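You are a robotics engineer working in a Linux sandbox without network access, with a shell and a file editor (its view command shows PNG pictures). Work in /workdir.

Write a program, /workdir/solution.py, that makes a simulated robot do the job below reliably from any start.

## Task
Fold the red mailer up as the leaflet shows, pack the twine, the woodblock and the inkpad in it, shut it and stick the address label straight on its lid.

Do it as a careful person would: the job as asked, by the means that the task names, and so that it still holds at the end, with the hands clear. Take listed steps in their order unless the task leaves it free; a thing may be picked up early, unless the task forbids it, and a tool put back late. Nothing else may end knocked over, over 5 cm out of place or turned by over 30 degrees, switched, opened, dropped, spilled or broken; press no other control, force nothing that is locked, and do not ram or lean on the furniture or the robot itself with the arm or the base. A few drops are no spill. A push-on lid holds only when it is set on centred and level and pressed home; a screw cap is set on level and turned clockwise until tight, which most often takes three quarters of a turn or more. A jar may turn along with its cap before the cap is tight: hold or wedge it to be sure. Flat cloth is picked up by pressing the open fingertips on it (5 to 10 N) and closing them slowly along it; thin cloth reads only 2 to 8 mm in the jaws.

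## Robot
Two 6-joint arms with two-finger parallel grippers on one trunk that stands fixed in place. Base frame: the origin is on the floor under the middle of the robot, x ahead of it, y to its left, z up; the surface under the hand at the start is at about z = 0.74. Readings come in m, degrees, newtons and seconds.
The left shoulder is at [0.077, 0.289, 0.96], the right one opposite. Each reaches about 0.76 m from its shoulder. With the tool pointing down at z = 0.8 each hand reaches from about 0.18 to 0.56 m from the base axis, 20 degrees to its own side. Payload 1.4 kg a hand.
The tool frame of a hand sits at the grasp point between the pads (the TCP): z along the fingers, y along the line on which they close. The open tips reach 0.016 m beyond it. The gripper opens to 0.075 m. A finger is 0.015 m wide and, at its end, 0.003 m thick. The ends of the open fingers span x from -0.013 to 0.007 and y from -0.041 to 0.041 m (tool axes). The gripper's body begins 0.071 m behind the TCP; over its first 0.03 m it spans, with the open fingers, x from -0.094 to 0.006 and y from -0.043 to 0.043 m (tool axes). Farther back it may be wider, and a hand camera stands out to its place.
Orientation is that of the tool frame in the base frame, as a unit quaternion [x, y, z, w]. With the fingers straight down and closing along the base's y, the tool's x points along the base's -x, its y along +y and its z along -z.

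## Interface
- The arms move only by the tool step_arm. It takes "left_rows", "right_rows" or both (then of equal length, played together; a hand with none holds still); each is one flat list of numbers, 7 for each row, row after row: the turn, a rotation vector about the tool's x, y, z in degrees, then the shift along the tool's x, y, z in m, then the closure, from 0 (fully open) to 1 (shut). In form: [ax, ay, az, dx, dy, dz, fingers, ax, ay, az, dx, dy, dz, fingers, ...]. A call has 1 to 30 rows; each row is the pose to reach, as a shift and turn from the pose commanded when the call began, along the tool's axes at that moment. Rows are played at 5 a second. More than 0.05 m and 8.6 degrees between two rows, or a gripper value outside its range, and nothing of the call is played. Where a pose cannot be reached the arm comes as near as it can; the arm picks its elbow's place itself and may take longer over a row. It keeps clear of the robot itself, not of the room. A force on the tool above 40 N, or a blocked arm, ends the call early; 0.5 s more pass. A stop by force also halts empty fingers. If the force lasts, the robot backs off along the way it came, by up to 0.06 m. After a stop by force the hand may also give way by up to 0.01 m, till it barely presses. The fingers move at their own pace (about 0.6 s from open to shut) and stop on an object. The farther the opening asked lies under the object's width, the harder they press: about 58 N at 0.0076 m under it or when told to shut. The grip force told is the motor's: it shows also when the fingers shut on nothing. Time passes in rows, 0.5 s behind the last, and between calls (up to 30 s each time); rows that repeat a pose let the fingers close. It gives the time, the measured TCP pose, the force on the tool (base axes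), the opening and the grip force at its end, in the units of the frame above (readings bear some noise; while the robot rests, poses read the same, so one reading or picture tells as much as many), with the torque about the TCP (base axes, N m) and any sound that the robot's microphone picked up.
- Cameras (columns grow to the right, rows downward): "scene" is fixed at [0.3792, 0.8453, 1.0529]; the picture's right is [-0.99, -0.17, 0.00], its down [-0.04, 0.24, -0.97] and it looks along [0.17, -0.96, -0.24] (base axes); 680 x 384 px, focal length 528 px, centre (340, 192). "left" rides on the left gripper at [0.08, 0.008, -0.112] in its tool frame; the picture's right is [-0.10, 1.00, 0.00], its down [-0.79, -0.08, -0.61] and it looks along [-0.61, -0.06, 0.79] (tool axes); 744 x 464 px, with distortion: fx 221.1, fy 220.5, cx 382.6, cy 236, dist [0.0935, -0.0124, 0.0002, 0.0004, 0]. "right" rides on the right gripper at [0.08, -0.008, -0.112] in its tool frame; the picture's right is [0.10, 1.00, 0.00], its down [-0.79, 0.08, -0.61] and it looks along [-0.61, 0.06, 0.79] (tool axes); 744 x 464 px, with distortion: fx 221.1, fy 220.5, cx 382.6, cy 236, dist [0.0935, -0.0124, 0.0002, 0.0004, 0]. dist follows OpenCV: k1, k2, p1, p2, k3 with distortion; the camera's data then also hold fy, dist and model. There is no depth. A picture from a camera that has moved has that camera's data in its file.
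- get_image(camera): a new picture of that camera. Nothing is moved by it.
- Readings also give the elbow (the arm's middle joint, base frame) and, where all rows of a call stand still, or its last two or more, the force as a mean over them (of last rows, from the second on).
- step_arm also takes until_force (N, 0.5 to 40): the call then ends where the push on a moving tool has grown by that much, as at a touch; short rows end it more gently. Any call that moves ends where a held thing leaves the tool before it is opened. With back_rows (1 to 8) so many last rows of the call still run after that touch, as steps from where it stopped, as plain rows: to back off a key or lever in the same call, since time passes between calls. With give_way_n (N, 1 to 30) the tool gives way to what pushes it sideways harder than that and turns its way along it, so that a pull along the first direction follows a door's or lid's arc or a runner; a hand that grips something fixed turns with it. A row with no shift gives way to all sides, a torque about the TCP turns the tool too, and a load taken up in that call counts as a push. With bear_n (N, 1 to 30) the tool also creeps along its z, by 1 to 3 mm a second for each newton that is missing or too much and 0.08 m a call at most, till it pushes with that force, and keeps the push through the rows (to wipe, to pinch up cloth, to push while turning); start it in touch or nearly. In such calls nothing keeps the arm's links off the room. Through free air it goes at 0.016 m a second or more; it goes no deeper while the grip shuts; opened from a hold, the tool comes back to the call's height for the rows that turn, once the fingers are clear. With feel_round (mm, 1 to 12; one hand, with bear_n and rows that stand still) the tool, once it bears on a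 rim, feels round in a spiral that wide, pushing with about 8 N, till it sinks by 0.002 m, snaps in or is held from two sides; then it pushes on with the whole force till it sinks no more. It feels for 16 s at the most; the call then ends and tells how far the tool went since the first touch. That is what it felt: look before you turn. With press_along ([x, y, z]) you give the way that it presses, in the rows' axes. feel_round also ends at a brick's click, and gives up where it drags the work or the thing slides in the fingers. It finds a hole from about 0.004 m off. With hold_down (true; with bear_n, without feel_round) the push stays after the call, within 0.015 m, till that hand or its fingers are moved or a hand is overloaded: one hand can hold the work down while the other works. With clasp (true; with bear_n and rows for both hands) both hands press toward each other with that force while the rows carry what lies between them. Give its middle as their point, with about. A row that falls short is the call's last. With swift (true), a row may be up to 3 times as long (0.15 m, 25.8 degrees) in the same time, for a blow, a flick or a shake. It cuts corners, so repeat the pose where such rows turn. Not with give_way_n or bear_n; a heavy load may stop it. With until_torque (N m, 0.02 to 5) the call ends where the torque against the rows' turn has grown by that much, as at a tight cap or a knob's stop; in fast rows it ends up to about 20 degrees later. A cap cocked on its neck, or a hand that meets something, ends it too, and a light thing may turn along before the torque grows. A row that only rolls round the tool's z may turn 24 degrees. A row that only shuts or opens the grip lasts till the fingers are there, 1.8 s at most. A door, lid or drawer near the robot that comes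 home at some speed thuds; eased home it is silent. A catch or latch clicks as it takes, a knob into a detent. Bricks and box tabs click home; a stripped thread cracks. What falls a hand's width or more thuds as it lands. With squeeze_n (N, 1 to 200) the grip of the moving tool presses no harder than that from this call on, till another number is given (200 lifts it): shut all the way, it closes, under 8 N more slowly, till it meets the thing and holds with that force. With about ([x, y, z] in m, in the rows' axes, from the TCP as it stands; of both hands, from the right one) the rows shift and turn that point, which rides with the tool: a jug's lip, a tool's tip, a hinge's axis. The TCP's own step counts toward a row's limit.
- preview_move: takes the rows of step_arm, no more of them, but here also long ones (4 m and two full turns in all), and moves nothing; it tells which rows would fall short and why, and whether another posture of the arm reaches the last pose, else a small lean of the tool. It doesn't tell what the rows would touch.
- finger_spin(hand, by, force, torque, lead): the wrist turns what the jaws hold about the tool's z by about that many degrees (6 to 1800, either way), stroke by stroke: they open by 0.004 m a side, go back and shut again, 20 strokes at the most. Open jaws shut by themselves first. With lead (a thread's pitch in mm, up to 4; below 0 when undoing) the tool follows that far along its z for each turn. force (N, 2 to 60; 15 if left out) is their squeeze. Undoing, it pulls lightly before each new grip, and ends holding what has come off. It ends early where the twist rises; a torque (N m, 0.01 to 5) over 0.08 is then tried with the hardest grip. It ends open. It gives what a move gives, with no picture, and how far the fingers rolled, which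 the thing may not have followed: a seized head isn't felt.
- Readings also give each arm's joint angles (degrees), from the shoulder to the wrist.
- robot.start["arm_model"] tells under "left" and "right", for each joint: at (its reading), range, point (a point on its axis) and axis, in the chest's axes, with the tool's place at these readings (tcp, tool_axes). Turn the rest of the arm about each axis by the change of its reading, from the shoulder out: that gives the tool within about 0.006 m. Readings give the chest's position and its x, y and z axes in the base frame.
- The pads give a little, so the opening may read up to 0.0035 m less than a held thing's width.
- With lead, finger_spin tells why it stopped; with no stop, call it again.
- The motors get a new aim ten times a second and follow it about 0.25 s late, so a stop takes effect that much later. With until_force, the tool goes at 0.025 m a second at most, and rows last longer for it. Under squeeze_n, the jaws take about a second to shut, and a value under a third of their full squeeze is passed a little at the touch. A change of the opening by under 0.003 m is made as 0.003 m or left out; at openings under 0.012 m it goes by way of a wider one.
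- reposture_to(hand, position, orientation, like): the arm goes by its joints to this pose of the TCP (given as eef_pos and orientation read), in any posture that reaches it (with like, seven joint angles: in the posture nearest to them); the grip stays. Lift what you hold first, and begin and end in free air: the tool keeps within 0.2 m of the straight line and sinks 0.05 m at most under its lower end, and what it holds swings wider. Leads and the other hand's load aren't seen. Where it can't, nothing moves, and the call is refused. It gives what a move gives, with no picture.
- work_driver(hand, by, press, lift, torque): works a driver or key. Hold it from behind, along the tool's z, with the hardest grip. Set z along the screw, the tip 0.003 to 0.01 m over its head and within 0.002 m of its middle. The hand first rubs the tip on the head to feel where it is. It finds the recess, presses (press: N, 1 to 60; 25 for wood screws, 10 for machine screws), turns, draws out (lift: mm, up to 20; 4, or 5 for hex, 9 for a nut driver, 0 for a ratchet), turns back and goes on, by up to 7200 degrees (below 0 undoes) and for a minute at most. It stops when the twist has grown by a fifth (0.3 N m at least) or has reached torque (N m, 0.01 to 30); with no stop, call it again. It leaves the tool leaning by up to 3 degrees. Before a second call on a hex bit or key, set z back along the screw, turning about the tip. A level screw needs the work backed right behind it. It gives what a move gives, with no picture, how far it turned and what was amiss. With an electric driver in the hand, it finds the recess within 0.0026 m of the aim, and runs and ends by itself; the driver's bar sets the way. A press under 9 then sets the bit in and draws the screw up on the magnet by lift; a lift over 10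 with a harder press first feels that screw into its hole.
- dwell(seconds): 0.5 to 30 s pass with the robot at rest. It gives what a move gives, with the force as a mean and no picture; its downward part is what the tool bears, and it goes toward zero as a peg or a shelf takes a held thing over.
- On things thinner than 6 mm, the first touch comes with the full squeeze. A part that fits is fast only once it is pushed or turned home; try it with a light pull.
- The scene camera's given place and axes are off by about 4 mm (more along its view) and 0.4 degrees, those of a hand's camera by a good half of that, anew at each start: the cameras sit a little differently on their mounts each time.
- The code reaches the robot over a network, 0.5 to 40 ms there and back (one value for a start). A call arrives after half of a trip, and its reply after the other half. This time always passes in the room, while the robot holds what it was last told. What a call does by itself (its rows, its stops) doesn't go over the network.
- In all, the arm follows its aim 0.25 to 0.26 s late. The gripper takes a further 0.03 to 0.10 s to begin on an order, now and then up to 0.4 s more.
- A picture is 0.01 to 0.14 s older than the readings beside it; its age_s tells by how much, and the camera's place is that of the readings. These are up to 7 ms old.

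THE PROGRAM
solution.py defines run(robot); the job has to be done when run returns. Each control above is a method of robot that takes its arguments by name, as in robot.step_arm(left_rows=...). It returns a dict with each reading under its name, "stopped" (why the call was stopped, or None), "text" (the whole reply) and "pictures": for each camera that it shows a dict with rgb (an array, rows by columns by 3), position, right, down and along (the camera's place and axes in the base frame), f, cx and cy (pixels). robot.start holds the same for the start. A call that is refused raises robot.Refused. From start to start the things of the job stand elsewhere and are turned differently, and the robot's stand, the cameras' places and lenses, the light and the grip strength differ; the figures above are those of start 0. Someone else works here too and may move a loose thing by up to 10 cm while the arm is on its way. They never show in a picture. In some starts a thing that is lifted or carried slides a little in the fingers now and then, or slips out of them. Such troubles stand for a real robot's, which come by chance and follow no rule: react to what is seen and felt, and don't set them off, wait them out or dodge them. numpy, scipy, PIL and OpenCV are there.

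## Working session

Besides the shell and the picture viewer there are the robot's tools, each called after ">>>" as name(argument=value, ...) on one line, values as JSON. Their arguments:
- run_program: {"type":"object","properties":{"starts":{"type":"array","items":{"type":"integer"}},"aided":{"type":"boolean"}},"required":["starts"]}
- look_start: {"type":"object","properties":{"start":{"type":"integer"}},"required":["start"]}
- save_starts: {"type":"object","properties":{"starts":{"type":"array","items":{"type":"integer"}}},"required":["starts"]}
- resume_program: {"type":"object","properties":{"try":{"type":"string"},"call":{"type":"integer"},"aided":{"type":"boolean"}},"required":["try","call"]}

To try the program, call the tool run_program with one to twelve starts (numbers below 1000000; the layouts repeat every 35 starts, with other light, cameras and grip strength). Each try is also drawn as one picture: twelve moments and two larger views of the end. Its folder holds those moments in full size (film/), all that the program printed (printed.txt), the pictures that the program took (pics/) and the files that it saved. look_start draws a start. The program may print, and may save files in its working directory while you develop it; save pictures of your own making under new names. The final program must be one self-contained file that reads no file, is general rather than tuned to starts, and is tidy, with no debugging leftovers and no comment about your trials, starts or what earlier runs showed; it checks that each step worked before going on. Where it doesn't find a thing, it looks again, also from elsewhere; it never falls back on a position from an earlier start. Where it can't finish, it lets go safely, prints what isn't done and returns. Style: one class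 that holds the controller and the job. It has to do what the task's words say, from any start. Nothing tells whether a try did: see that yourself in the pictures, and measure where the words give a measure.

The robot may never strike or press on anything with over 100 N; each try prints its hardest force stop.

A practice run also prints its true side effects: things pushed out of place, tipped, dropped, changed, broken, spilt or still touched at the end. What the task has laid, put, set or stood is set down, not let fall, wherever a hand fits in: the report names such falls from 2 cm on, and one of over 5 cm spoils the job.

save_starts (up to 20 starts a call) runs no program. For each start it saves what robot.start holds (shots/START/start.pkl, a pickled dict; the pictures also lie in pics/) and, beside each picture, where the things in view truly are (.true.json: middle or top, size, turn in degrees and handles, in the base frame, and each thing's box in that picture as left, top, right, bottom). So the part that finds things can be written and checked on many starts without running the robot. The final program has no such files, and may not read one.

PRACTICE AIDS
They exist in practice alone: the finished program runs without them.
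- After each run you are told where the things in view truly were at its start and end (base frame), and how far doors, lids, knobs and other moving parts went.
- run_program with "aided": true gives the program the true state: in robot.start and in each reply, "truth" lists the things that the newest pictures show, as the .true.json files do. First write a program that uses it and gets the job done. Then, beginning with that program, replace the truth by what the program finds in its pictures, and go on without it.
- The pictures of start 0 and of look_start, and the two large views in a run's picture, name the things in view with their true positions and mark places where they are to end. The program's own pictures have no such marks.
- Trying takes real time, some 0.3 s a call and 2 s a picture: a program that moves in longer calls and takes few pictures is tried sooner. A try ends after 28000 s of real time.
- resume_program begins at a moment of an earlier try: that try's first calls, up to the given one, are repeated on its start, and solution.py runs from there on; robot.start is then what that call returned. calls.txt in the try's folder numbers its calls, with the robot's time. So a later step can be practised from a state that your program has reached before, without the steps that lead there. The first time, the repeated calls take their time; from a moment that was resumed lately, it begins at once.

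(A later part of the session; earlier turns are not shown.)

```bash
cd /workdir && cat src/20_survey.py src/25_goods.py src/70_work.py
```

```text
    # ------------------------------------------------------------------ finding things

    def watch(self, hand, spot, distance=0.15):
        """Take a picture of a spot with a hand's camera, from where the mailer does not hide it."""
        tips = [pose(spot, hand_axes(heading, lean)) @ pose([-0.02, 0, -distance])
                for heading in range(-150, 151, 30) for lean in (-15, 0, 20, 40, 55)]
        frames, now = panel_frames(self.box(), self.angles()), inv(self.tip(hand))
        eyes = [apply(tip, camera_mount(hand)[:3, 3] - TIP) for tip in tips]
        patch = ground_grid(spot, 0.025, 0.025, spot[2])
        cost = [0.00004 * norm(turn_of(now @ tip)) - 0.02 * unit(eye - spot)[2]
                + 0.05 * (first_hit(frames, eye, patch)[1] < 0.9).mean() for tip, eye in zip(tips, eyes)]
        self.go(hand, tips[np.argmax(self.ease(hand, tips, OPEN).clip(None, 0.02) * 3 - cost)], OPEN)
        return self.view(hand)

    def flat_panels(self):
        return [name for name in PANELS if all(abs(self.angles()[crease]) < 3 for crease in lineage(name))]

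    def level(self, place):
        """The height of what a thing at a place lies on."""
        local = apply(inv(self.box()), [*place[:2], TABLE])
        return TABLE + CARD * any(beyond_outline(PANELS[name][3], local) < 0 for name in self.flat_panels())

    def in_mailer(self, place, half=(0.088, 0.057)):
        local = apply(inv(self.box()), [*place[:2], TABLE])
        return self.seated and (np.abs(local[:2]) < half).all()

    def spot(self, view, name, centre, half):
        """A thing's likeness and place in a picture. Finds off the table, or of another thing, are passed over."""
        view, ground = dict(view, rgb=view["rgb"].copy()), (self.level(centre), self.in_mailer(centre))
        for _ in GOODS:
            likeness, place = find_thing(view, name, np.array(centre), half, *ground)
            self.seen(name, likeness, place)  # dev
            rivals = [1 if self.in_mailer(place) and norm((self.things[other] - place)[:2]) < 0.012
                      else find_thing(view, other, place, 0.012, *ground)[0] for other in GOODS if other != name]
            if map_value(self.map["edge"], place) > -0.06 and likeness > max(rivals):
                return likeness, place
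            patch = project(view, apply(placed(place, TABLE + 0.02), np.c_[oval(54, 54), np.zeros(18)]))
            paint(view["rgb"], np.nan_to_num(patch), RED)
        return 0.0, place

    def locate(self, name):
        """Look for a thing where it was last seen, then around there, and then all over its side of the table."""
        hand, z = self.porter[name], TABLE + THINGS[name][0]
        around = [spot for spot in self.things[name][:2] + 0.09 * cos_sin(np.arange(0, 360, 90)).T
                  if map_value(self.map["edge"], spot) > 0]
        spots = [(0.45, -0.38), (0.28, -0.5), (0.6, -0.4), (0.12, -0.62)]
        if hand == LEFT:
            spots = [self.box()[:2, 3], (0.45, 0.2), (0.3, 0.15), (0.62, 0.2), (0.3, -0.05), (0.58, 0.0)]
        for spot in [self.things[name][:2], *around, *spots]:
            last = self.things[name]
            for distance, half in ((0.16, 0.17), (0.12, 0.06)):
                try:
                    likeness, place = self.spot(self.watch(hand, [*spot, z], distance), name, spot, half)
                except Trouble:
                    break
                if likeness < 0.42:
                    break
                expected = half < 0.1 and norm((place - last)[:2]) < 0.03
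                if norm(place[:2] - spot) < 0.04 and likeness > (0.58 if expected else 0.72):
                    self.things[name] = place
                    return
                spot, last = place[:2], place if likeness > 0.72 else last
        raise Trouble(f"the {name} is not to be seen")

    def survey(self):
        """Find the blank, gauge both arms against its outline, and map the table with what lies on it."""
        views = [self.view(camera, picture) for camera, picture in self.robot.start["pictures"].items()]
        self.box_moved(15, 5, (0.42, 0, 0))
        self.park(*HANDS)
        views += [self.view(camera) for camera in (*HANDS, "scene")]
        share, place = find_blank(views[-3:])
        if share < 0.4:
            views = [self.watch(hand, [0.42, 0.1 * SIDE[hand], TABLE], 0.22) for hand in HANDS]
            share, place = find_blank(views)
        if share < 0.4:
            raise Trouble("the flat mailer is not to be seen")
        self.box_moved(15, 5, place)
        self.fit(views[-3:], 32)
        middle = np.array([0.385, np.clip(place[1], -0.08, 0.06), TABLE])
        for hand in HANDS:
            for x, y, z, heading, lean, tilt in GAUGING:
                side = SIDE[hand]
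                self.move(hand, pose(middle + [x, side * y, z], hand_axes(side * heading, lean, side * tilt)), None)
                views.append(self.view(hand))
                self.fit(views[-1:], 20)
            self.park(hand)
        self.say('gauged')  # dev
        for view in views:
            view["pose"] = self.camera_pose(view, self.x)
        for name, centre in (*((name, (0.47, 0.15)) for name in GOODS), ("label", (0.38, -0.42))):
            finds = [find_thing(view, name, np.array(centre), 0.33) for view in views[:6]
                     if view["camera"] != OTHER[self.porter[name]]]
            support = [sum(max(likeness - 0.5, 0) for likeness, other in finds
                           if np.hypot(*(other - place)[:2]) < 0.025)
                       for _, place in finds]
            self.things[name] = finds[np.argmax(support)][1]
            self.seen(name, max(support), self.things[name])  # dev
            if max(support) < 0.55:
                self.locate(name)
        feeder = feeder_block(self.things["label"])[0]
        known = (blank_gap(self.box(), MAP) < 0.02) | (norm(MAP - feeder[:3, 3], axis=-1) < 0.15)
        for name in GOODS:
            known |= norm(MAP[..., :2] - self.things[name][:2], axis=-1) < 0.05
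        self.map = map_table(views, np.array([self.box()[:2, 3], *(self.things[name][:2] for name in GOODS)]), known)
        self.show_map(views)  # dev

    # ------------------------------------------------------------------ handling the goods

    def hold(self, place, turn, lean):
        """The fingertip pose that holds one of the goods at a place."""
        return placed(place, self.level(place) + 0.01) @ pose(R=hand_axes(turn, lean)) @ pose([0.002, 0, 0.005])

    def best_hold(self, name, place, lean, turns, spare):
        """The room that the best way to hold a thing at a place leaves, and its turn."""
        hand, gap, tips = self.porter[name], GOODS[name][0] + spare, [self.hold(place, turn, lean) for turn in turns]
        room = np.minimum(self.ease(hand, tips, gap, (name, "table", *self.flat_panels())),
                          self.ease(hand, [raised(tip, 0.04) for tip in tips], gap, (name, "table")))
        return room.max(), turns[room.argmax()]

    def best_transfer(self, name, goal, headings):
        """The room that the best way to take a thing to a place leaves, with its turn, lean and last heading."""
        ways = []
        for lean in (20, 14, 26, 6, 34, -5, 45, 52):
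            first, turn = self.best_hold(name, self.things[name], lean, GOODS[name][1], self.spare(name))
            last, heading = self.best_hold(name, goal, lean, headings, 0.007)
            ways.append((min(first, 0.012) + min(last, 0.012) - 0.005 * (lean > 40), first, turn, lean, heading))
        return max(ways, key=lambda way: way[0])[1:]

    def spare(self, name):
        """How much wider than a thing the fingers open to pick it up."""
        return 0.012 if self.in_mailer(self.things[name]) else 0.026

    def last_look(self, name):
        """Correct a thing's place by a picture from just above it. Returns whether it still lies there."""
        if self.in_mailer(self.things[name]):
            return True
        likeness, place = self.spot(self.view(self.porter[name]), name, self.things[name], 0.03)
        change = wrap(place[2] - self.things[name][2], GOODS[name][1][1]) * (name != "twine")
        if likeness < 0.5 or abs(change) > 25 or norm((place - self.things[name])[:2]) > 0.014:
            return False
        self.things[name] = np.array([*place[:2], self.things[name][2] + change])
        return True

    def drag(self, name, toward):
        """Close the fingers anyhow on a thing that cannot be gripped squarely, and slide it toward a spot."""
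        hand, place = self.porter[name], self.things[name].copy()
        gap = min(GOODS[name][0] + 1.5 * self.spare(name), OPEN)
        way = np.array([*(toward[:2] - place[:2]), 0])
        way *= min(1, 0.08 / norm(way))
        out = unit(place[:2] - arm_base(hand)[:2])
        grips = np.array(list(product((0, 0.006, 0.012), place[2] + np.arange(0, 360, 15),
                                      (-28, -15, 5, 20, 35, 44, 51, 56))))
        tips = [pose([*place[:2] - short * out + 0.00017 * lean * cos_sin(heading), self.level(place) + 0.0065],
                     hand_axes(heading, lean)) for short, heading, lean in grips]
        ease = np.array([self.ease(hand, [pose(shift) @ tip for tip in tips], gap, (name, "table", *self.flat_panels()))
                         for shift in (0 * UP, 0.025 * UP, way / 2, way / 2 + 0.05 * UP, way, way + 0.05 * UP)])
        halfway, all_the_way = ease[:4].min(0).clip(None, 0.015), ease.min(0) > 0.008
        best = np.argmax(halfway + 0.004 * all_the_way - 0.5 * grips[:, 0] - 0.00003 * np.abs(grips[:, 2] - 15))
        tip, way = tips[best], way if all_the_way[best] or norm(way) < 0.04 else way / 2
        self.note('drag', name, grips[best] * [1000, 1, 1], 1000 * ease[:, best])  # dev
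        self.go(hand, raised(tip, 0.025), gap)
        self.last_look(name)
        tip = pose([*(self.things[name] - place)[:2], 0]) @ tip
        self.move(hand, raised(tip, 0.025), raised(tip, 0.004), speed=0.1)
        self.settle(hand, tip)
        self.fingers(hand, 0.02)
        self.say('drag grip', hands=[hand])  # dev
        self.note('   tip', 1000 * (self.tip(hand)[:3, 3] - [*self.things[name][:2], TABLE]), 100 * tip[:3, 2], 100 * tip[:3, 1])  # dev
        self.move(hand, pose(way) @ raised(self.aim(hand), 0.003), speed=0.08)
        self.move(hand, (None, gap), None, raised(self.aim(hand), 0.05), speed=0.12)
        self.things[name][:2] += way[:2]

    def pick_up(self, name, turn, lean):
        """Grip a thing, after a last look from just above it, and lift it. Returns whether it is in the hand."""
        hand, width = self.porter[name], GOODS[name][0]
        self.go(hand, raised(self.hold(self.things[name], turn, lean), 0.05), width + self.spare(name))
        if not self.last_look(name):
            return False
        tip = self.hold(self.things[name], turn, lean)
        if not self.move(hand, raised(tip, 0.025), raised(tip, 0.004), speed=0.1):
            return False
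        self.settle(hand, tip)
        self.fingers(hand, width - 0.011)
        self.say('gripped', hands=[hand])  # dev
        self.move(hand, raised(tip, 0.035), speed=0.1, carrying=True)
        self.say('lifted', hands=[hand])  # dev
        return self.holds(name)

    def holds(self, name):
        hand = self.porter[name]
        return abs(self.now[f"{hand}_finger_gap"] - GOODS[name][0]) < 0.008 and self.now[f"{hand}_grip_force"] > 8

    def put_down(self, name, tip):
        """Lower a thing to a pose and let go of it. Returns whether it was held all the way."""
        hand = self.porter[name]
        for height in (0.024, 0.008):
            if self.move(hand, self.ahead(hand, raised(tip, height)), speed=0.08, carrying=True) and height > 0.02:
                self.settle(hand, raised(tip, height))
        self.move(hand, self.ahead(hand, raised(tip, -0.002)), speed=0.04)
        held = self.holds(name)
        self.say('down', hands=[hand])  # dev
        self.move(hand, (None, GOODS[name][0] + 0.007), None, raised(self.aim(hand), 0.06), speed=0.12)
        return held

    def transfer(self, name, turn, lean, goal):
        """Take a thing to a new place. goal: gives the fingertips' pose there from the present estimate."""
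        height = 0.07 if self.seated and not self.in_mailer(self.things[name]) else 0.035
        hand, held = self.porter[name], self.pick_up(name, turn, lean)
        if held:
            way = self.route(hand, raised(goal(), height), GOODS[name][0], but=[name], load=(-0.012, 0.028))
            held = self.move(hand, *way, speed=0.2, carrying=True) or self.holds(name)
        if held:
            if self.seated:
                self.recheck(mm=2)
            self.move(hand, raised(goal(), height), carrying=True)
            held = self.put_down(name, goal())
        else:
            self.say('lost', hands=[hand])  # dev
            self.let_go(hand, GOODS[name][0] + 0.012, 0.02)
        self.things[name][:2] = self.tip(hand)[:2, 3]
        return held

    def handy_spot(self, name, room, hands):
        """The best spot for a thing within the reach of some hands, and the room there."""
        for other in GOODS:
            if other != name:
                room = np.minimum(room, norm(MAP[..., :2] - self.things[other][:2], axis=-1) - 0.035)
        reach = np.max([norm((MAP - arm_base(hand))[..., :2], axis=-1) for hand in hands], axis=0)
        margins = [self.map["edge"] - 0.03, self.map["low"] - 0.08, MAP[..., 0] - 0.26, 0.66 - reach,
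                   norm(MAP - feeder_block(self.things["label"])[0][:3, 3], axis=-1) - 0.17,
                   *(SIDE[hand] * MAP[..., 1] + 0.16 for hand in hands)]
        room = np.where(np.min(margins, axis=0) > 0, room, -1)
        merit = (room.clip(None, 0.052) - 0.03 * norm(MAP[..., :2] - self.things[name][:2], axis=-1)
                 - 0.15 * (np.abs(reach - 0.38) - 0.1).clip(0))
        best = np.unravel_index(merit.argmax(), merit.shape)
        return MAP[best], room[best]

    def set_aside(self, name, room, *others):
        """Move a thing to a spot that is handy, also for other hands.

        room: for each cell of the map, how far it is from where the thing must not be."""
        hand = self.porter[name]
        self.park(OTHER[hand])
        for _ in range(7):
            self.locate(name)
            goal = (*self.handy_spot(name, room, (hand, *others))[0][:2], 0)
            ease, turn, lean, heading = self.best_transfer(name, goal, range(-90, 91, 30))
            self.note('aside', name, np.array(goal) * 1000, 'room %.3f ease %.3f' % (map_value(room, goal), ease), turn, lean, heading)  # dev
            if ease < 0.004:
                self.drag(name, np.array([0.4, 0.22 * SIDE[hand]]))
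            elif self.transfer(name, turn, lean, lambda: self.hold(goal, heading, lean)):
                self.things[name][2] = heading - turn
                return
        raise Trouble(f"the {name} could not be moved")

    def pack(self, name):
        """Set a thing down in its slot, and see that it lies clear of the flaps that come down with the lid."""
        def slot():
            return place_of(self.box() @ pose(np.divide([*GOODS[name][2], 0], 1000)))

        def bring_near():
            beside = apply(inv(self.box()), MAP)
            self.set_aside(name, np.maximum(np.abs(beside[..., 0]) - 0.13, -beside[..., 1] - 0.1), LEFT)
            self.porter[name] = LEFT

        if self.porter[name] == RIGHT:
            bring_near()
        self.park(RIGHT)
        set_down = False
        for attempt in range(8):
            self.locate(name)
            self.recheck()
            ease, turn, lean, _ = self.best_transfer(name, slot(), [90])
            self.note('pack', name, 'ease %.3f' % ease, turn, lean)  # dev
            clear_of_flaps = self.in_mailer(self.things[name], np.array([0.072, 0.055]) - GOODS[name][0] / 2)
            if clear_of_flaps and (set_down or ease < 0 or attempt > 4):
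                return
            set_down = False
            if ease > (0 if self.in_mailer(self.things[name]) else 0.004):
                set_down = self.transfer(name, turn, lean, lambda: self.hold(slot(), 90, lean))
            elif self.in_mailer(self.things[name]):
                self.drag(name, slot())
            else:
                bring_near()
        raise Trouble(f"the {name} could not be packed")

    # ------------------------------------------------------------------ the job

    def steps(self):
        return [("find the things", self.survey),
                ("lay the blank ready", self.lay_ready),
                ("raise the front wall", self.raise_front),
                ("raise the back wall", self.raise_back),
                ("square both walls", self.square_walls),
                ("fold the right side", self.fold_right),
                ("fold the left side", self.fold_left),
                *[(f"pack the {name}", lambda name=name: self.pack(name)) for name in GOODS],
                ("fold the wings", self.fold_wings),
                ("shut the lid", self.tuck_in),
                ("stick the label on", self.stick_label)]

    def clear_hands(self):
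        """Set down what is carried, let go of everything and take both hands away."""
        for hand in HANDS:
            try:
                for name in GOODS:
                    if self.porter[name] == hand and self.holds(name):
                        tip = self.tip(hand)
                        self.put_down(name, raised(tip, self.level(tip[:2, 3]) + 0.005 - tip[2, 3]))
                self.let_go(hand, max(self.now[f"{hand}_finger_gap"] + 0.01, 0.02), 0.03)
                self.park(hand)
            except (Trouble, self.robot.Refused) as trouble:
                print(f"The {hand} hand stays where it is: {trouble}.")

    def work(self):
        """Do the steps in order, as far as they succeed."""
        steps = self.steps()
        for index, (_, step) in enumerate(steps):
            try:
                step()
            except (Trouble, self.robot.Refused, ValueError, cv2.error) as trouble:
                print(f"Stopped, as {trouble}. Not done: {', '.join(name for name, _ in steps[index:])}.")
                break
        self.clear_hands()
```

```bash
cd /workdir && cat src/05_plan.py src/27_site.py
```

```text
# Poses from which the left hand's camera gauges its arm: shift from the middle of the work, heading, lean, tilt.
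GAUGING = [(0, 0.07, 0.12, -60, 15, 0), (0.05, 0.19, 0.1, -100, 15, -10), (-0.02, 0.16, 0.11, -80, 40, 10),
           (0.1, 0.05, 0.06, -40, 35, 0), (0.05, 0, 0.05, 0, 15, -20), (-0.07, 0.06, 0.045, -30, -8, 0),
           (0, 0.02, 0.045, -110, 20, 25), (-0.01, 0.12, 0.1, -10, 0, 15)]

# How the right hand sweeps an ear in: the ear's angle, the fingertips' place (mm), heading, lean and tilt.
EAR_STROKES = {
    "back": [(-55, (114, 106, 30), 104, 31, 54), (20, (123, 51, 29), 92, 31, 53), (50, (112, 34, 23), 87, 36, 53),
             (85, (92, 23, 22), 84, 39, 52), (115, (72, 25, 20), 84, 39, 52), (140, (58, 34, 19), 82, 41, 52),
             (162, (51, 46, 19), 79, 45, 52)],
    "front": [(-55, (113, -102, 32), 122, 37, 21), (20, (123, -45, 32), 122, 37, 21), (50, (112, -28, 32), 122, 37, 21),
              (85, (92, -20, 32), 122, 37, 21), (115, (73, -20, 32), 128, 35, 20), (140, (59, -24, 31), 136, 32, 17),
              (162, (51, -34, 31), 142, 30, 16)],
}

# How a wing and the tuck flap are folded: angle, the finger's distance from the crease (mm), and gap (mm) or force (N).
WING_STROKE = (0, 41, 0), (30, 41, 22), (60, 39, 48), (90, 35, 56), (115, 31, 46), (140, 28, 32)
TUCK_STROKE = (0, 43, 1), (15, 43, 4), (45, 43, 5), (75, 42, 6), (105, 39, 6), (125, 37, 7), (140, 36, 7)

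# The sites where the mailer is worked on: the best place, the hands' most awkward poses there (point in mm,
# heading, lean, tilt), the outline that lies on the table and the points that need the table under them.
SIDE_POSES = [((228, -25, 8), 90, 10, 45)] + [stroke[k][1:] for stroke in EAR_STROKES.values() for k in (0, 2, 6)]
FLAT = EDGE_POINT[EDGE_CUT][::4]
FLAPS = FLAT[np.abs(FLAT[:, 1]) < 0.058]
CORNERS = [(-88, -50), (88, -50), (-88, 56), (88, 56)]
SITES = {
    "walls": ((0.43, -0.03, 6),
              {RIGHT: [((30, -135, 8), 0, 0, 45), ((22, -135, 8), 0, 0, 45), ((30, -72, 4), 0, 12, -25)],
               LEFT: [((0, 288, 8), 0, 0, -48), ((0, 25, 197), 0, 16, -10), ((0, 228, 167), 0, 0, -40),
                      ((22, 15, 20), 0, 0, -36), ((-69, -59, 62), 0, 27, -2)]},
              FLAT, [(30, -125), (-35, 282), (0, 285), (-70, -56), (-70, 56)]),
    RIGHT: ((0.44, 0.0, -80),
            {RIGHT: [*SIDE_POSES, ((85, 30, 34), 90, 18, 0), ((60, 0, 60), 90, 30, 0)],
             LEFT: [((-50, -56, 23), 0, 27, 0)]},
            FLAPS, CORNERS),
    LEFT: ((0.44, -0.04, -100),
           {RIGHT: [((85, 0, 6), 90, 30, 0)],
            LEFT: [((-x, y, z), 180 - heading, lean, -tilt) for (x, y, z), heading, lean, tilt in SIDE_POSES]},
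           FLAPS.clip(None, 0.09), CORNERS),
    "lid": ((0.42, 0.0, -105), {RIGHT: [((132, 83, 168), 180, 60, 9), ((0, -25, 90), 180, 25, -40)],
                                LEFT: [((-120, 72, 130), 180, -60, -6), ((24, -55, 102), 90, 18, 0),
                                       ((18, -36, 88), 90, 36, 0), ((24, -28, 10), 90, 18, 0),
                                       ((-55, -15, 76), 180, -60, -72)]},
            FLAPS.clip(-0.09, 0.09), CORNERS),
}

# Spots on the flat blank (mm) that fingertips may bear on to slide it, and the point that it is turned about.
BLANK_SPOTS = [(s * x, y, 2) for s in (-1, 1) for x, y in ((185, 0), (117, 0), (108, -80), (108, 80), (98, 180),
                                                           (50, -85), (45, 248), (45, 170), (50, 0), (50, 85))]
HUB = np.array([0.0, 0.055, 0.0])



    # ------------------------------------------------------------------ laying the blank ready

    def card_room(self, box, outline, shifts=np.zeros((1, 3))):
        """How far an outline of the mailer stays from fixed things, at a pose and shifted from it."""
        rim = apply(box, outline) + shifts[:, None]
        feeder = block_gap(np.concatenate([rim, 0 * rim[..., :1]], -1), *feeder_block(self.things["label"]))
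        return np.minimum(feeder, map_value(self.map["low"], rim)).min(1)

    def site_balls(self, place, poses):
        return np.array([arm_balls(hand, self.at(*station, placed(place)), 0.02)
                         for hand in HANDS for station in poses[hand]])

    def choose_site(self, usual, poses, outline, supports):
        """The place near the usual one that leaves the hands room for some poses and the mailer on the table."""
        best = -np.inf, None
        shifts = [np.array([x, y, yaw]) for x in np.arange(-0.12, 0.055, 0.01) for y in np.arange(-0.21, 0.22, 0.015)
                  for yaw in range(-35, 21, 5)]
        costs = [np.sqrt(norm(shift * [0.2, 0.08, 0.0006]) * 0.01) for shift in shifts]
        for cost, shift in sorted(zip(costs, map(tuple, shifts))):
            if 0.025 - cost < best[0]:
                break
            place = np.add(usual, shift)
            box = placed(place)
            room = min(0.025, self.card_room(box, outline)[0],
                       map_value(self.map["edge"], apply(box, np.c_[supports, np.zeros(len(supports))] / 1000)).min())
            if room - cost > best[0]:
                room = min(room, *(gaps.min() for gaps in self.room_gaps(self.site_balls(place, poses)).values()))
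            if room - cost > best[0]:
                room = min(room, *(0.002 * self.margin(hand, self.at(*station, box))
                                   for hand in HANDS for station in poses[hand]))
            if room - cost > best[0]:
                best = room - cost, place
        self.note('site', best[1] * [1000, 1000, 1], '%.3f' % best[0])  # dev
        return best[1]

    def plan_slide(self, goal):
        """Poses of the flat blank, in small steps to a place, that keep it on the table and off other things."""
        start = place_of(self.box())
        first, last = (apply(placed(place), HUB) for place in (start, goal))
        shifts, short = ground_grid((0, 0), 0.12, 0.015, 0).reshape(-1, 3), wrap(goal[2] - start[2])
        goods = np.array([placed(self.things[name])[:3, 3] for name in GOODS])
        plans = []
        for turn in [short] + [short - 360 * np.sign(short)] * int(abs(short) > 140):
            count = int(max(abs(turn) / 10, norm(last - first) / 0.03)) + 1
            path, merits, shift = [], [], np.zeros(3)
            for i in range(1, count + 1):
                hub = first + (last - first) * i / count
                box = placed([*hub[:2], start[2] + turn * i / count], TABLE + CARD / 2) @ pose(-HUB)
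                room = np.min([self.card_room(box, FLAT, shifts), map_value(self.map["edge"], hub + shifts) - 0.06,
                               0.1 - np.abs(hub[0] + shifts[:, 0] - 0.42)], axis=0)
                merit = (room.clip(None, 0.025)
                         + 0.15 * blank_gap(box, goods - shifts[:, None]).clip(-0.02, 0.045).sum(1)
                         - 0.03 * norm(shifts, axis=1) - 0.04 * norm(shifts - shift, axis=1)
                         - (norm(shifts, axis=1) > 0.04 * (count - i) + 1e-6))
                shift = shifts[merit.argmax()]
                path.append(pose(shift) @ box)
                merits.append(merit.max())
            plans.append((min(merits) + np.mean(merits) - 0.0001 * abs(turn), path))
        return max(plans, key=lambda plan: plan[0])[1]

    def slide(self, path, spots):
        """Bear on two spots of the mailer and slide it along as many of some poses as both hands can follow."""
        path = [self.box(), *path]

        def bearing(hand, point):
            out = (point - arm_base(hand))[:2]
            lean = np.interp(norm(out), (0.25, 0.34, 0.49, 0.6), (-3, 9, 11, 36))
            upright = hand_axes(-15 * SIDE[hand], 0, -8 * SIDE[hand])
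            return pose(point, rot(np.cross([*unit(out), 0], UP), lean) @ upright)

        tracks = {hand: [] for hand in HANDS}
        for hand in HANDS:
            for spot in spots:
                track = []
                for box in path[:8]:
                    tip = bearing(hand, apply(box, np.divide(spot, 1000)))
                    balls, out = arm_balls(hand, tip, 0), (tip[:3, 3] - arm_base(hand))[:2]
                    digs_in = track and norm(out) > 0.515 and unit(out) @ unit((tip - track[-1][0])[:2, 3] + 1e-6) > 0.3
                    if (digs_in or map_value(self.map["edge"], tip[:3, 3]) < 0.025 or self.margin(hand, tip) < 10
                            or min(gaps.min() for gaps in self.room_gaps(balls).values()) < 0.015):
                        break
                    track.append((tip, balls))
                tracks[hand].append(track)
        best = 0, None
        for left in tracks[LEFT]:
            for right in tracks[RIGHT]:
                pairs = []
                for (a, own), (b, other) in zip(left, right):
                    if a[1, 3] - b[1, 3] < 0.08 or ball_gap(own, other).min() < 0.035:
                        break
                    pairs.append((a, b))
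                if len(pairs) > 1:
                    a, b = (tip[:3, 3] for tip in pairs[0])
                    merit = (len(pairs) - 1) * min(norm(a - b), 0.26) - 0.1 * abs(a[0] + b[0] - 0.8)
                    best = max(best, (merit + 1, pairs), key=lambda entry: entry[0])
        if best[1] is None:
            raise Trouble("the hands cannot both reach the mailer")
        strokes = {}
        for hand, tips in zip(HANDS, zip(*best[1])):
            if ball_gap(arm_balls(hand, tips[0], 0), arm_balls(OTHER[hand], self.tip(OTHER[hand]), 0)).min() < 0.04:
                self.park(OTHER[hand])
            self.go(hand, raised(tips[0], 0.015))
            strokes[hand] = [raised(tips[0], -0.002), self.pushing(hand, tips[0], -9 * UP), None]
            strokes[hand] += [self.pushing(hand, b, 5 * unit(b[:3, 3] - a[:3, 3] + 1e-6) - 9 * UP)
                              for a, b in zip(tips, tips[1:])]
        self.play(strokes, speed=0.08, in_step=True)
        self.say('slid', hands=HANDS)  # dev
        self.lift(*HANDS, height=0.06)
        self.box_moved(10, 4, place_of(path[len(best[1]) - 1]))
        self.look_anew()

    def look_anew(self):
        """Look with all cameras; a blank that is still flat is sought all over the table."""
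        if not self.seated:
            share, place = find_blank([self.view(camera) for camera in (*HANDS, "scene")])
            self.box_moved(8, 4, place if share > 0.5 else None)
        self.look(*HANDS, "scene")

    def lies_at(self, place, slack=1.0):
        miss = place_of(self.box()) - place
        return np.hypot(*miss[:2]) < 0.012 * slack and abs(wrap(miss[2])) < 4 * slack

    def lay_ready(self):
        """Choose where to fold, clear the goods out of the way and slide the blank there."""
        self.sites = {name: self.choose_site(*site) for name, site in SITES.items()}
        boxes = [placed(place) for place in self.sites.values()]
        boxes = [blend(a, b, t) for a, b in zip(boxes, boxes[1:-1]) for t in np.linspace(0, 1, 7)]
        flaps = [norm((np.abs(apply(inv(box), MAP)[..., :2]) - [0.212, 0.06]).clip(0), axis=-1) for box in boxes]
        balls = np.concatenate([self.site_balls(self.sites[name], site[1]) for name, site in SITES.items()])
        low = [norm(MAP[..., :2] - (x, y), axis=-1) - r for x, y, z, r in balls.reshape(-1, 4) if z - r < TABLE + 0.026]
        room = np.min([blank_gap(box, MAP) for box in self.plan_slide(self.sites["walls"])] + flaps + low, axis=0)
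        for name in sorted(GOODS, key=lambda name: map_value(room, self.things[name])):
            if map_value(room, self.things[name]) < 0.036:
                free = np.minimum(room, blank_gap(self.box(), MAP))
                if self.handy_spot(name, free, [LEFT])[1] < min(0.025, self.handy_spot(name, free, [RIGHT])[1]):
                    self.porter[name] = RIGHT
                self.set_aside(name, free)
        self.park(*HANDS)
        self.look_anew()
        for attempt in range(14):
            if self.lies_at(self.sites["walls"], max(1, attempt / 7)):
                return
            self.slide(self.plan_slide(self.sites["walls"]), BLANK_SPOTS)
        raise Trouble("the blank would not slide into place")
```

View /workdir/runs/107_start496/film.png

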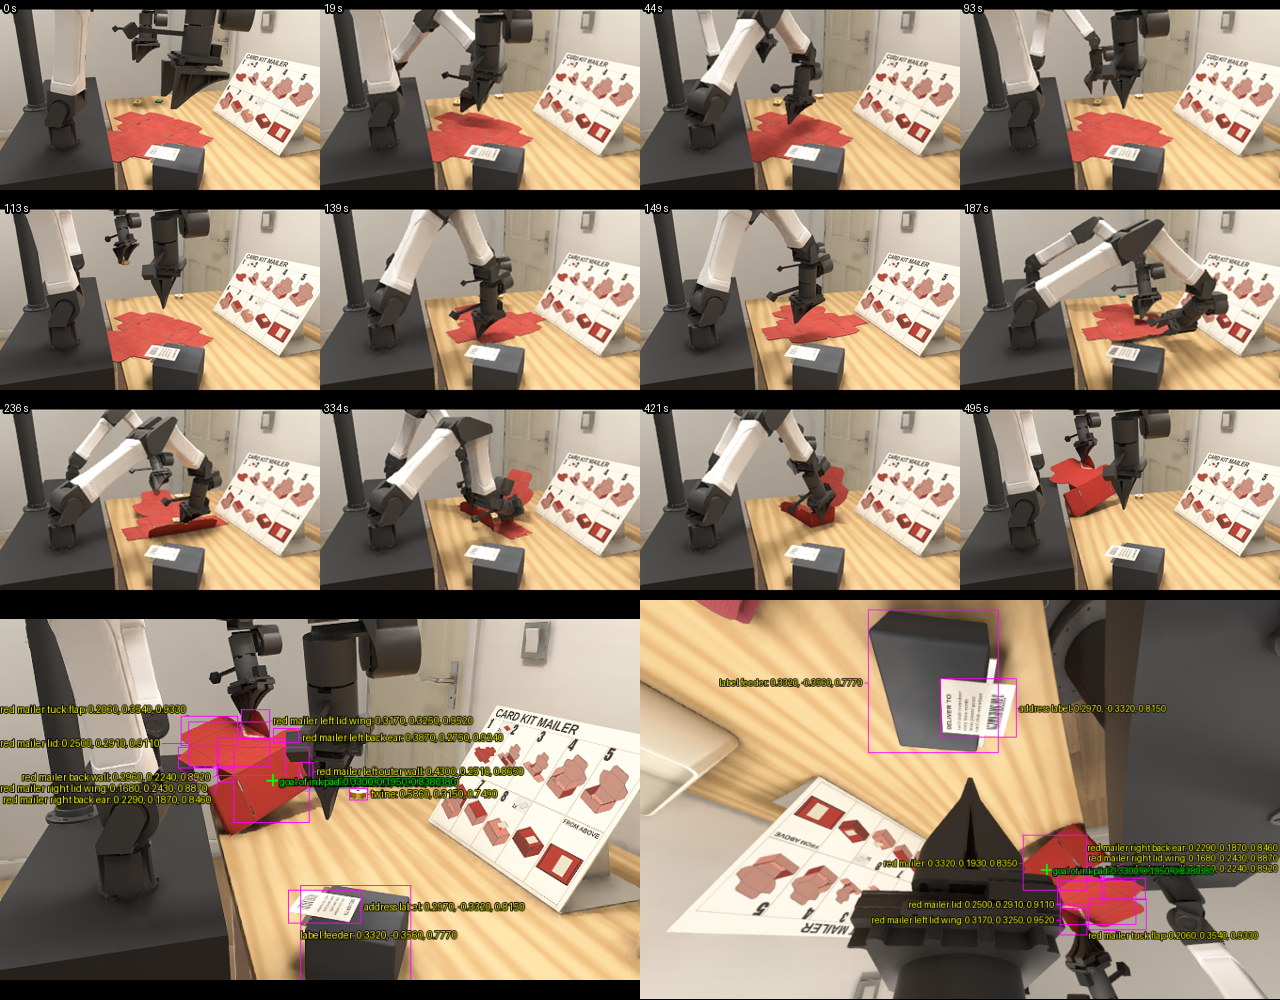

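```bash
cd /workdir && cat tools/brief.sh; ls runs/107_start496/film; grep -n "get_image\|reposture" runs/107_start496/calls.txt | cut -c1-90 | head -70; ls runs/107_start496/pics | grep png | head -80 | tr '\n' ' '
```

```text
#!/bin/bash
cd /workdir; N=${1:-$(ls -d runs/* | sort | tail -1 | cut -c6-8)}
for R in runs/$N*; do echo "## $R strokes $(grep -c stroked $R/log.txt) presses $(grep -c holding $R/log.txt)"; grep -E "!!|lost|drag grip|go failed|shoved" $R/log.txt | grep -v "heard: click" | sed 's/  */ /g' | cut -c1-130; grep EXC $R/log.txt | cut -c1-330; tail -n 2 $R/log.txt | sed 's/  */ /g; s/[LR]\([fb]e\|outer\) \(89\|90\) //g'| tr -d '\n' | cut -c1-260; echo; done
00_0s.png
01_19s.png
02_44s.png
03_93s.png
04_113s.png
05_139s.png
06_149s.png
07_187s.png
08_236s.png
09_334s.png
10_421s.png
11_495s.png
3:3 6.0 s get_image
4:4 6.0 s get_image
5:5 6.1 s get_image
7:7 9.1 s get_image
9:9 11.1 s get_image
11:11 13.0 s get_image
13:13 15.2 s get_image
15:15 17.3 s get_image
17:17 19.5 s get_image
19:19 22.9 s get_image
21:21 26.6 s get_image
24:24 33.9 s get_image
26:26 35.8 s get_image
28:28 37.8 s get_image
30:30 40.0 s get_image
32:32 42.1 s get_image
34:34 44.3 s get_image
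36:36 47.6 s get_image
38:38 51.4 s get_image
42:42 70.6 s get_image
44:44 74.5 s get_image
57:57 88.7 s get_image
59:59 92.5 s get_image
70:70 108.2 s reposture_to
71:71 108.9 s reposture_to
74:74 112.3 s get_image
75:75 112.4 s get_image
76:76 112.5 s get_image
77:77 112.8 s get_image
78:78 112.8 s get_image
79:79 112.9 s get_image
84:84 128.4 s get_image
85:85 128.5 s get_image
86:86 128.6 s get_image
87:87 128.8 s get_image
88:88 128.9 s get_image
89:89 128.9 s get_image
94:94 140.3 s get_image
95:95 140.4 s get_image
96:96 140.4 s get_image
97:97 140.7 s get_image
98:98 140.8 s get_image
99:99 140.8 s get_image
104:104 148.0 s get_image
105:105 148.1 s get_image
106:106 148.1 s get_image
107:107 148.4 s get_image
108:108 148.5 s get_image
109:109 148.5 s get_image
112:112 154.5 s get_image
113:113 154.5 s get_image
119:119 160.2 s get_image
120:120 160.2 s get_image
132:132 179.2 s get_image
133:133 179.2 s get_image
135:135 182.6 s get_image
136:136 182.7 s get_image
142:142 188.3 s get_image
143:143 188.3 s get_image
148:148 196.0 s get_image
149:149 196.1 s get_image
153:153 202.6 s get_image
154:154 202.6 s get_image
157:157 209.7 s get_image
158:158 209.7 s get_image
161:161 213.1 s get_image
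162:162 213.2 s get_image
173:173 231.2 s get_image
174:174 231.3 s get_image
181:181 244.8 s get_image
000_left.png 000_right.png 000_scene.png 004_left.png 005_right.png 006_scene.png 008_left.png 010_left.png 013_left.png 015_left.png 017_left.png 020_left.png 022_left.png 025_left.png 029_right.png 031_right.png 034_right.png 036_right.png 038_right.png 041_right.png 043_right.png 046_right.png 051_left.png 054_left.png 069_left.png 072_left.png 089_left.png 090_right.png 091_scene.png 092_left.png 093_right.png 094_scene.png 100_left.png 101_right.png 102_scene.png 103_left.png 104_right.png 105_scene.png 111_left.png 112_right.png 113_scene.png 114_left.png 115_right.png 116_scene.png 121_left.png 122_right.png 123_scene.png 124_left.png 125_right.png 126_scene.png 129_left.png 130_right.png 137_left.png 138_right.png 152_left.png 153_right.png 155_left.png 156_right.png 163_left.png 164_right.png 169_left.png 170_right.png 175_left.png 176_right.png 179_left.png 180_right.png 184_left.png 185_right.png 197_left.png 198_right.png 206_left.png 207_right.png 213_left.png 214_right.png 216_left.png 217_right.png 227_left.png 228_right.png 230_left.png 231_right.png 
```

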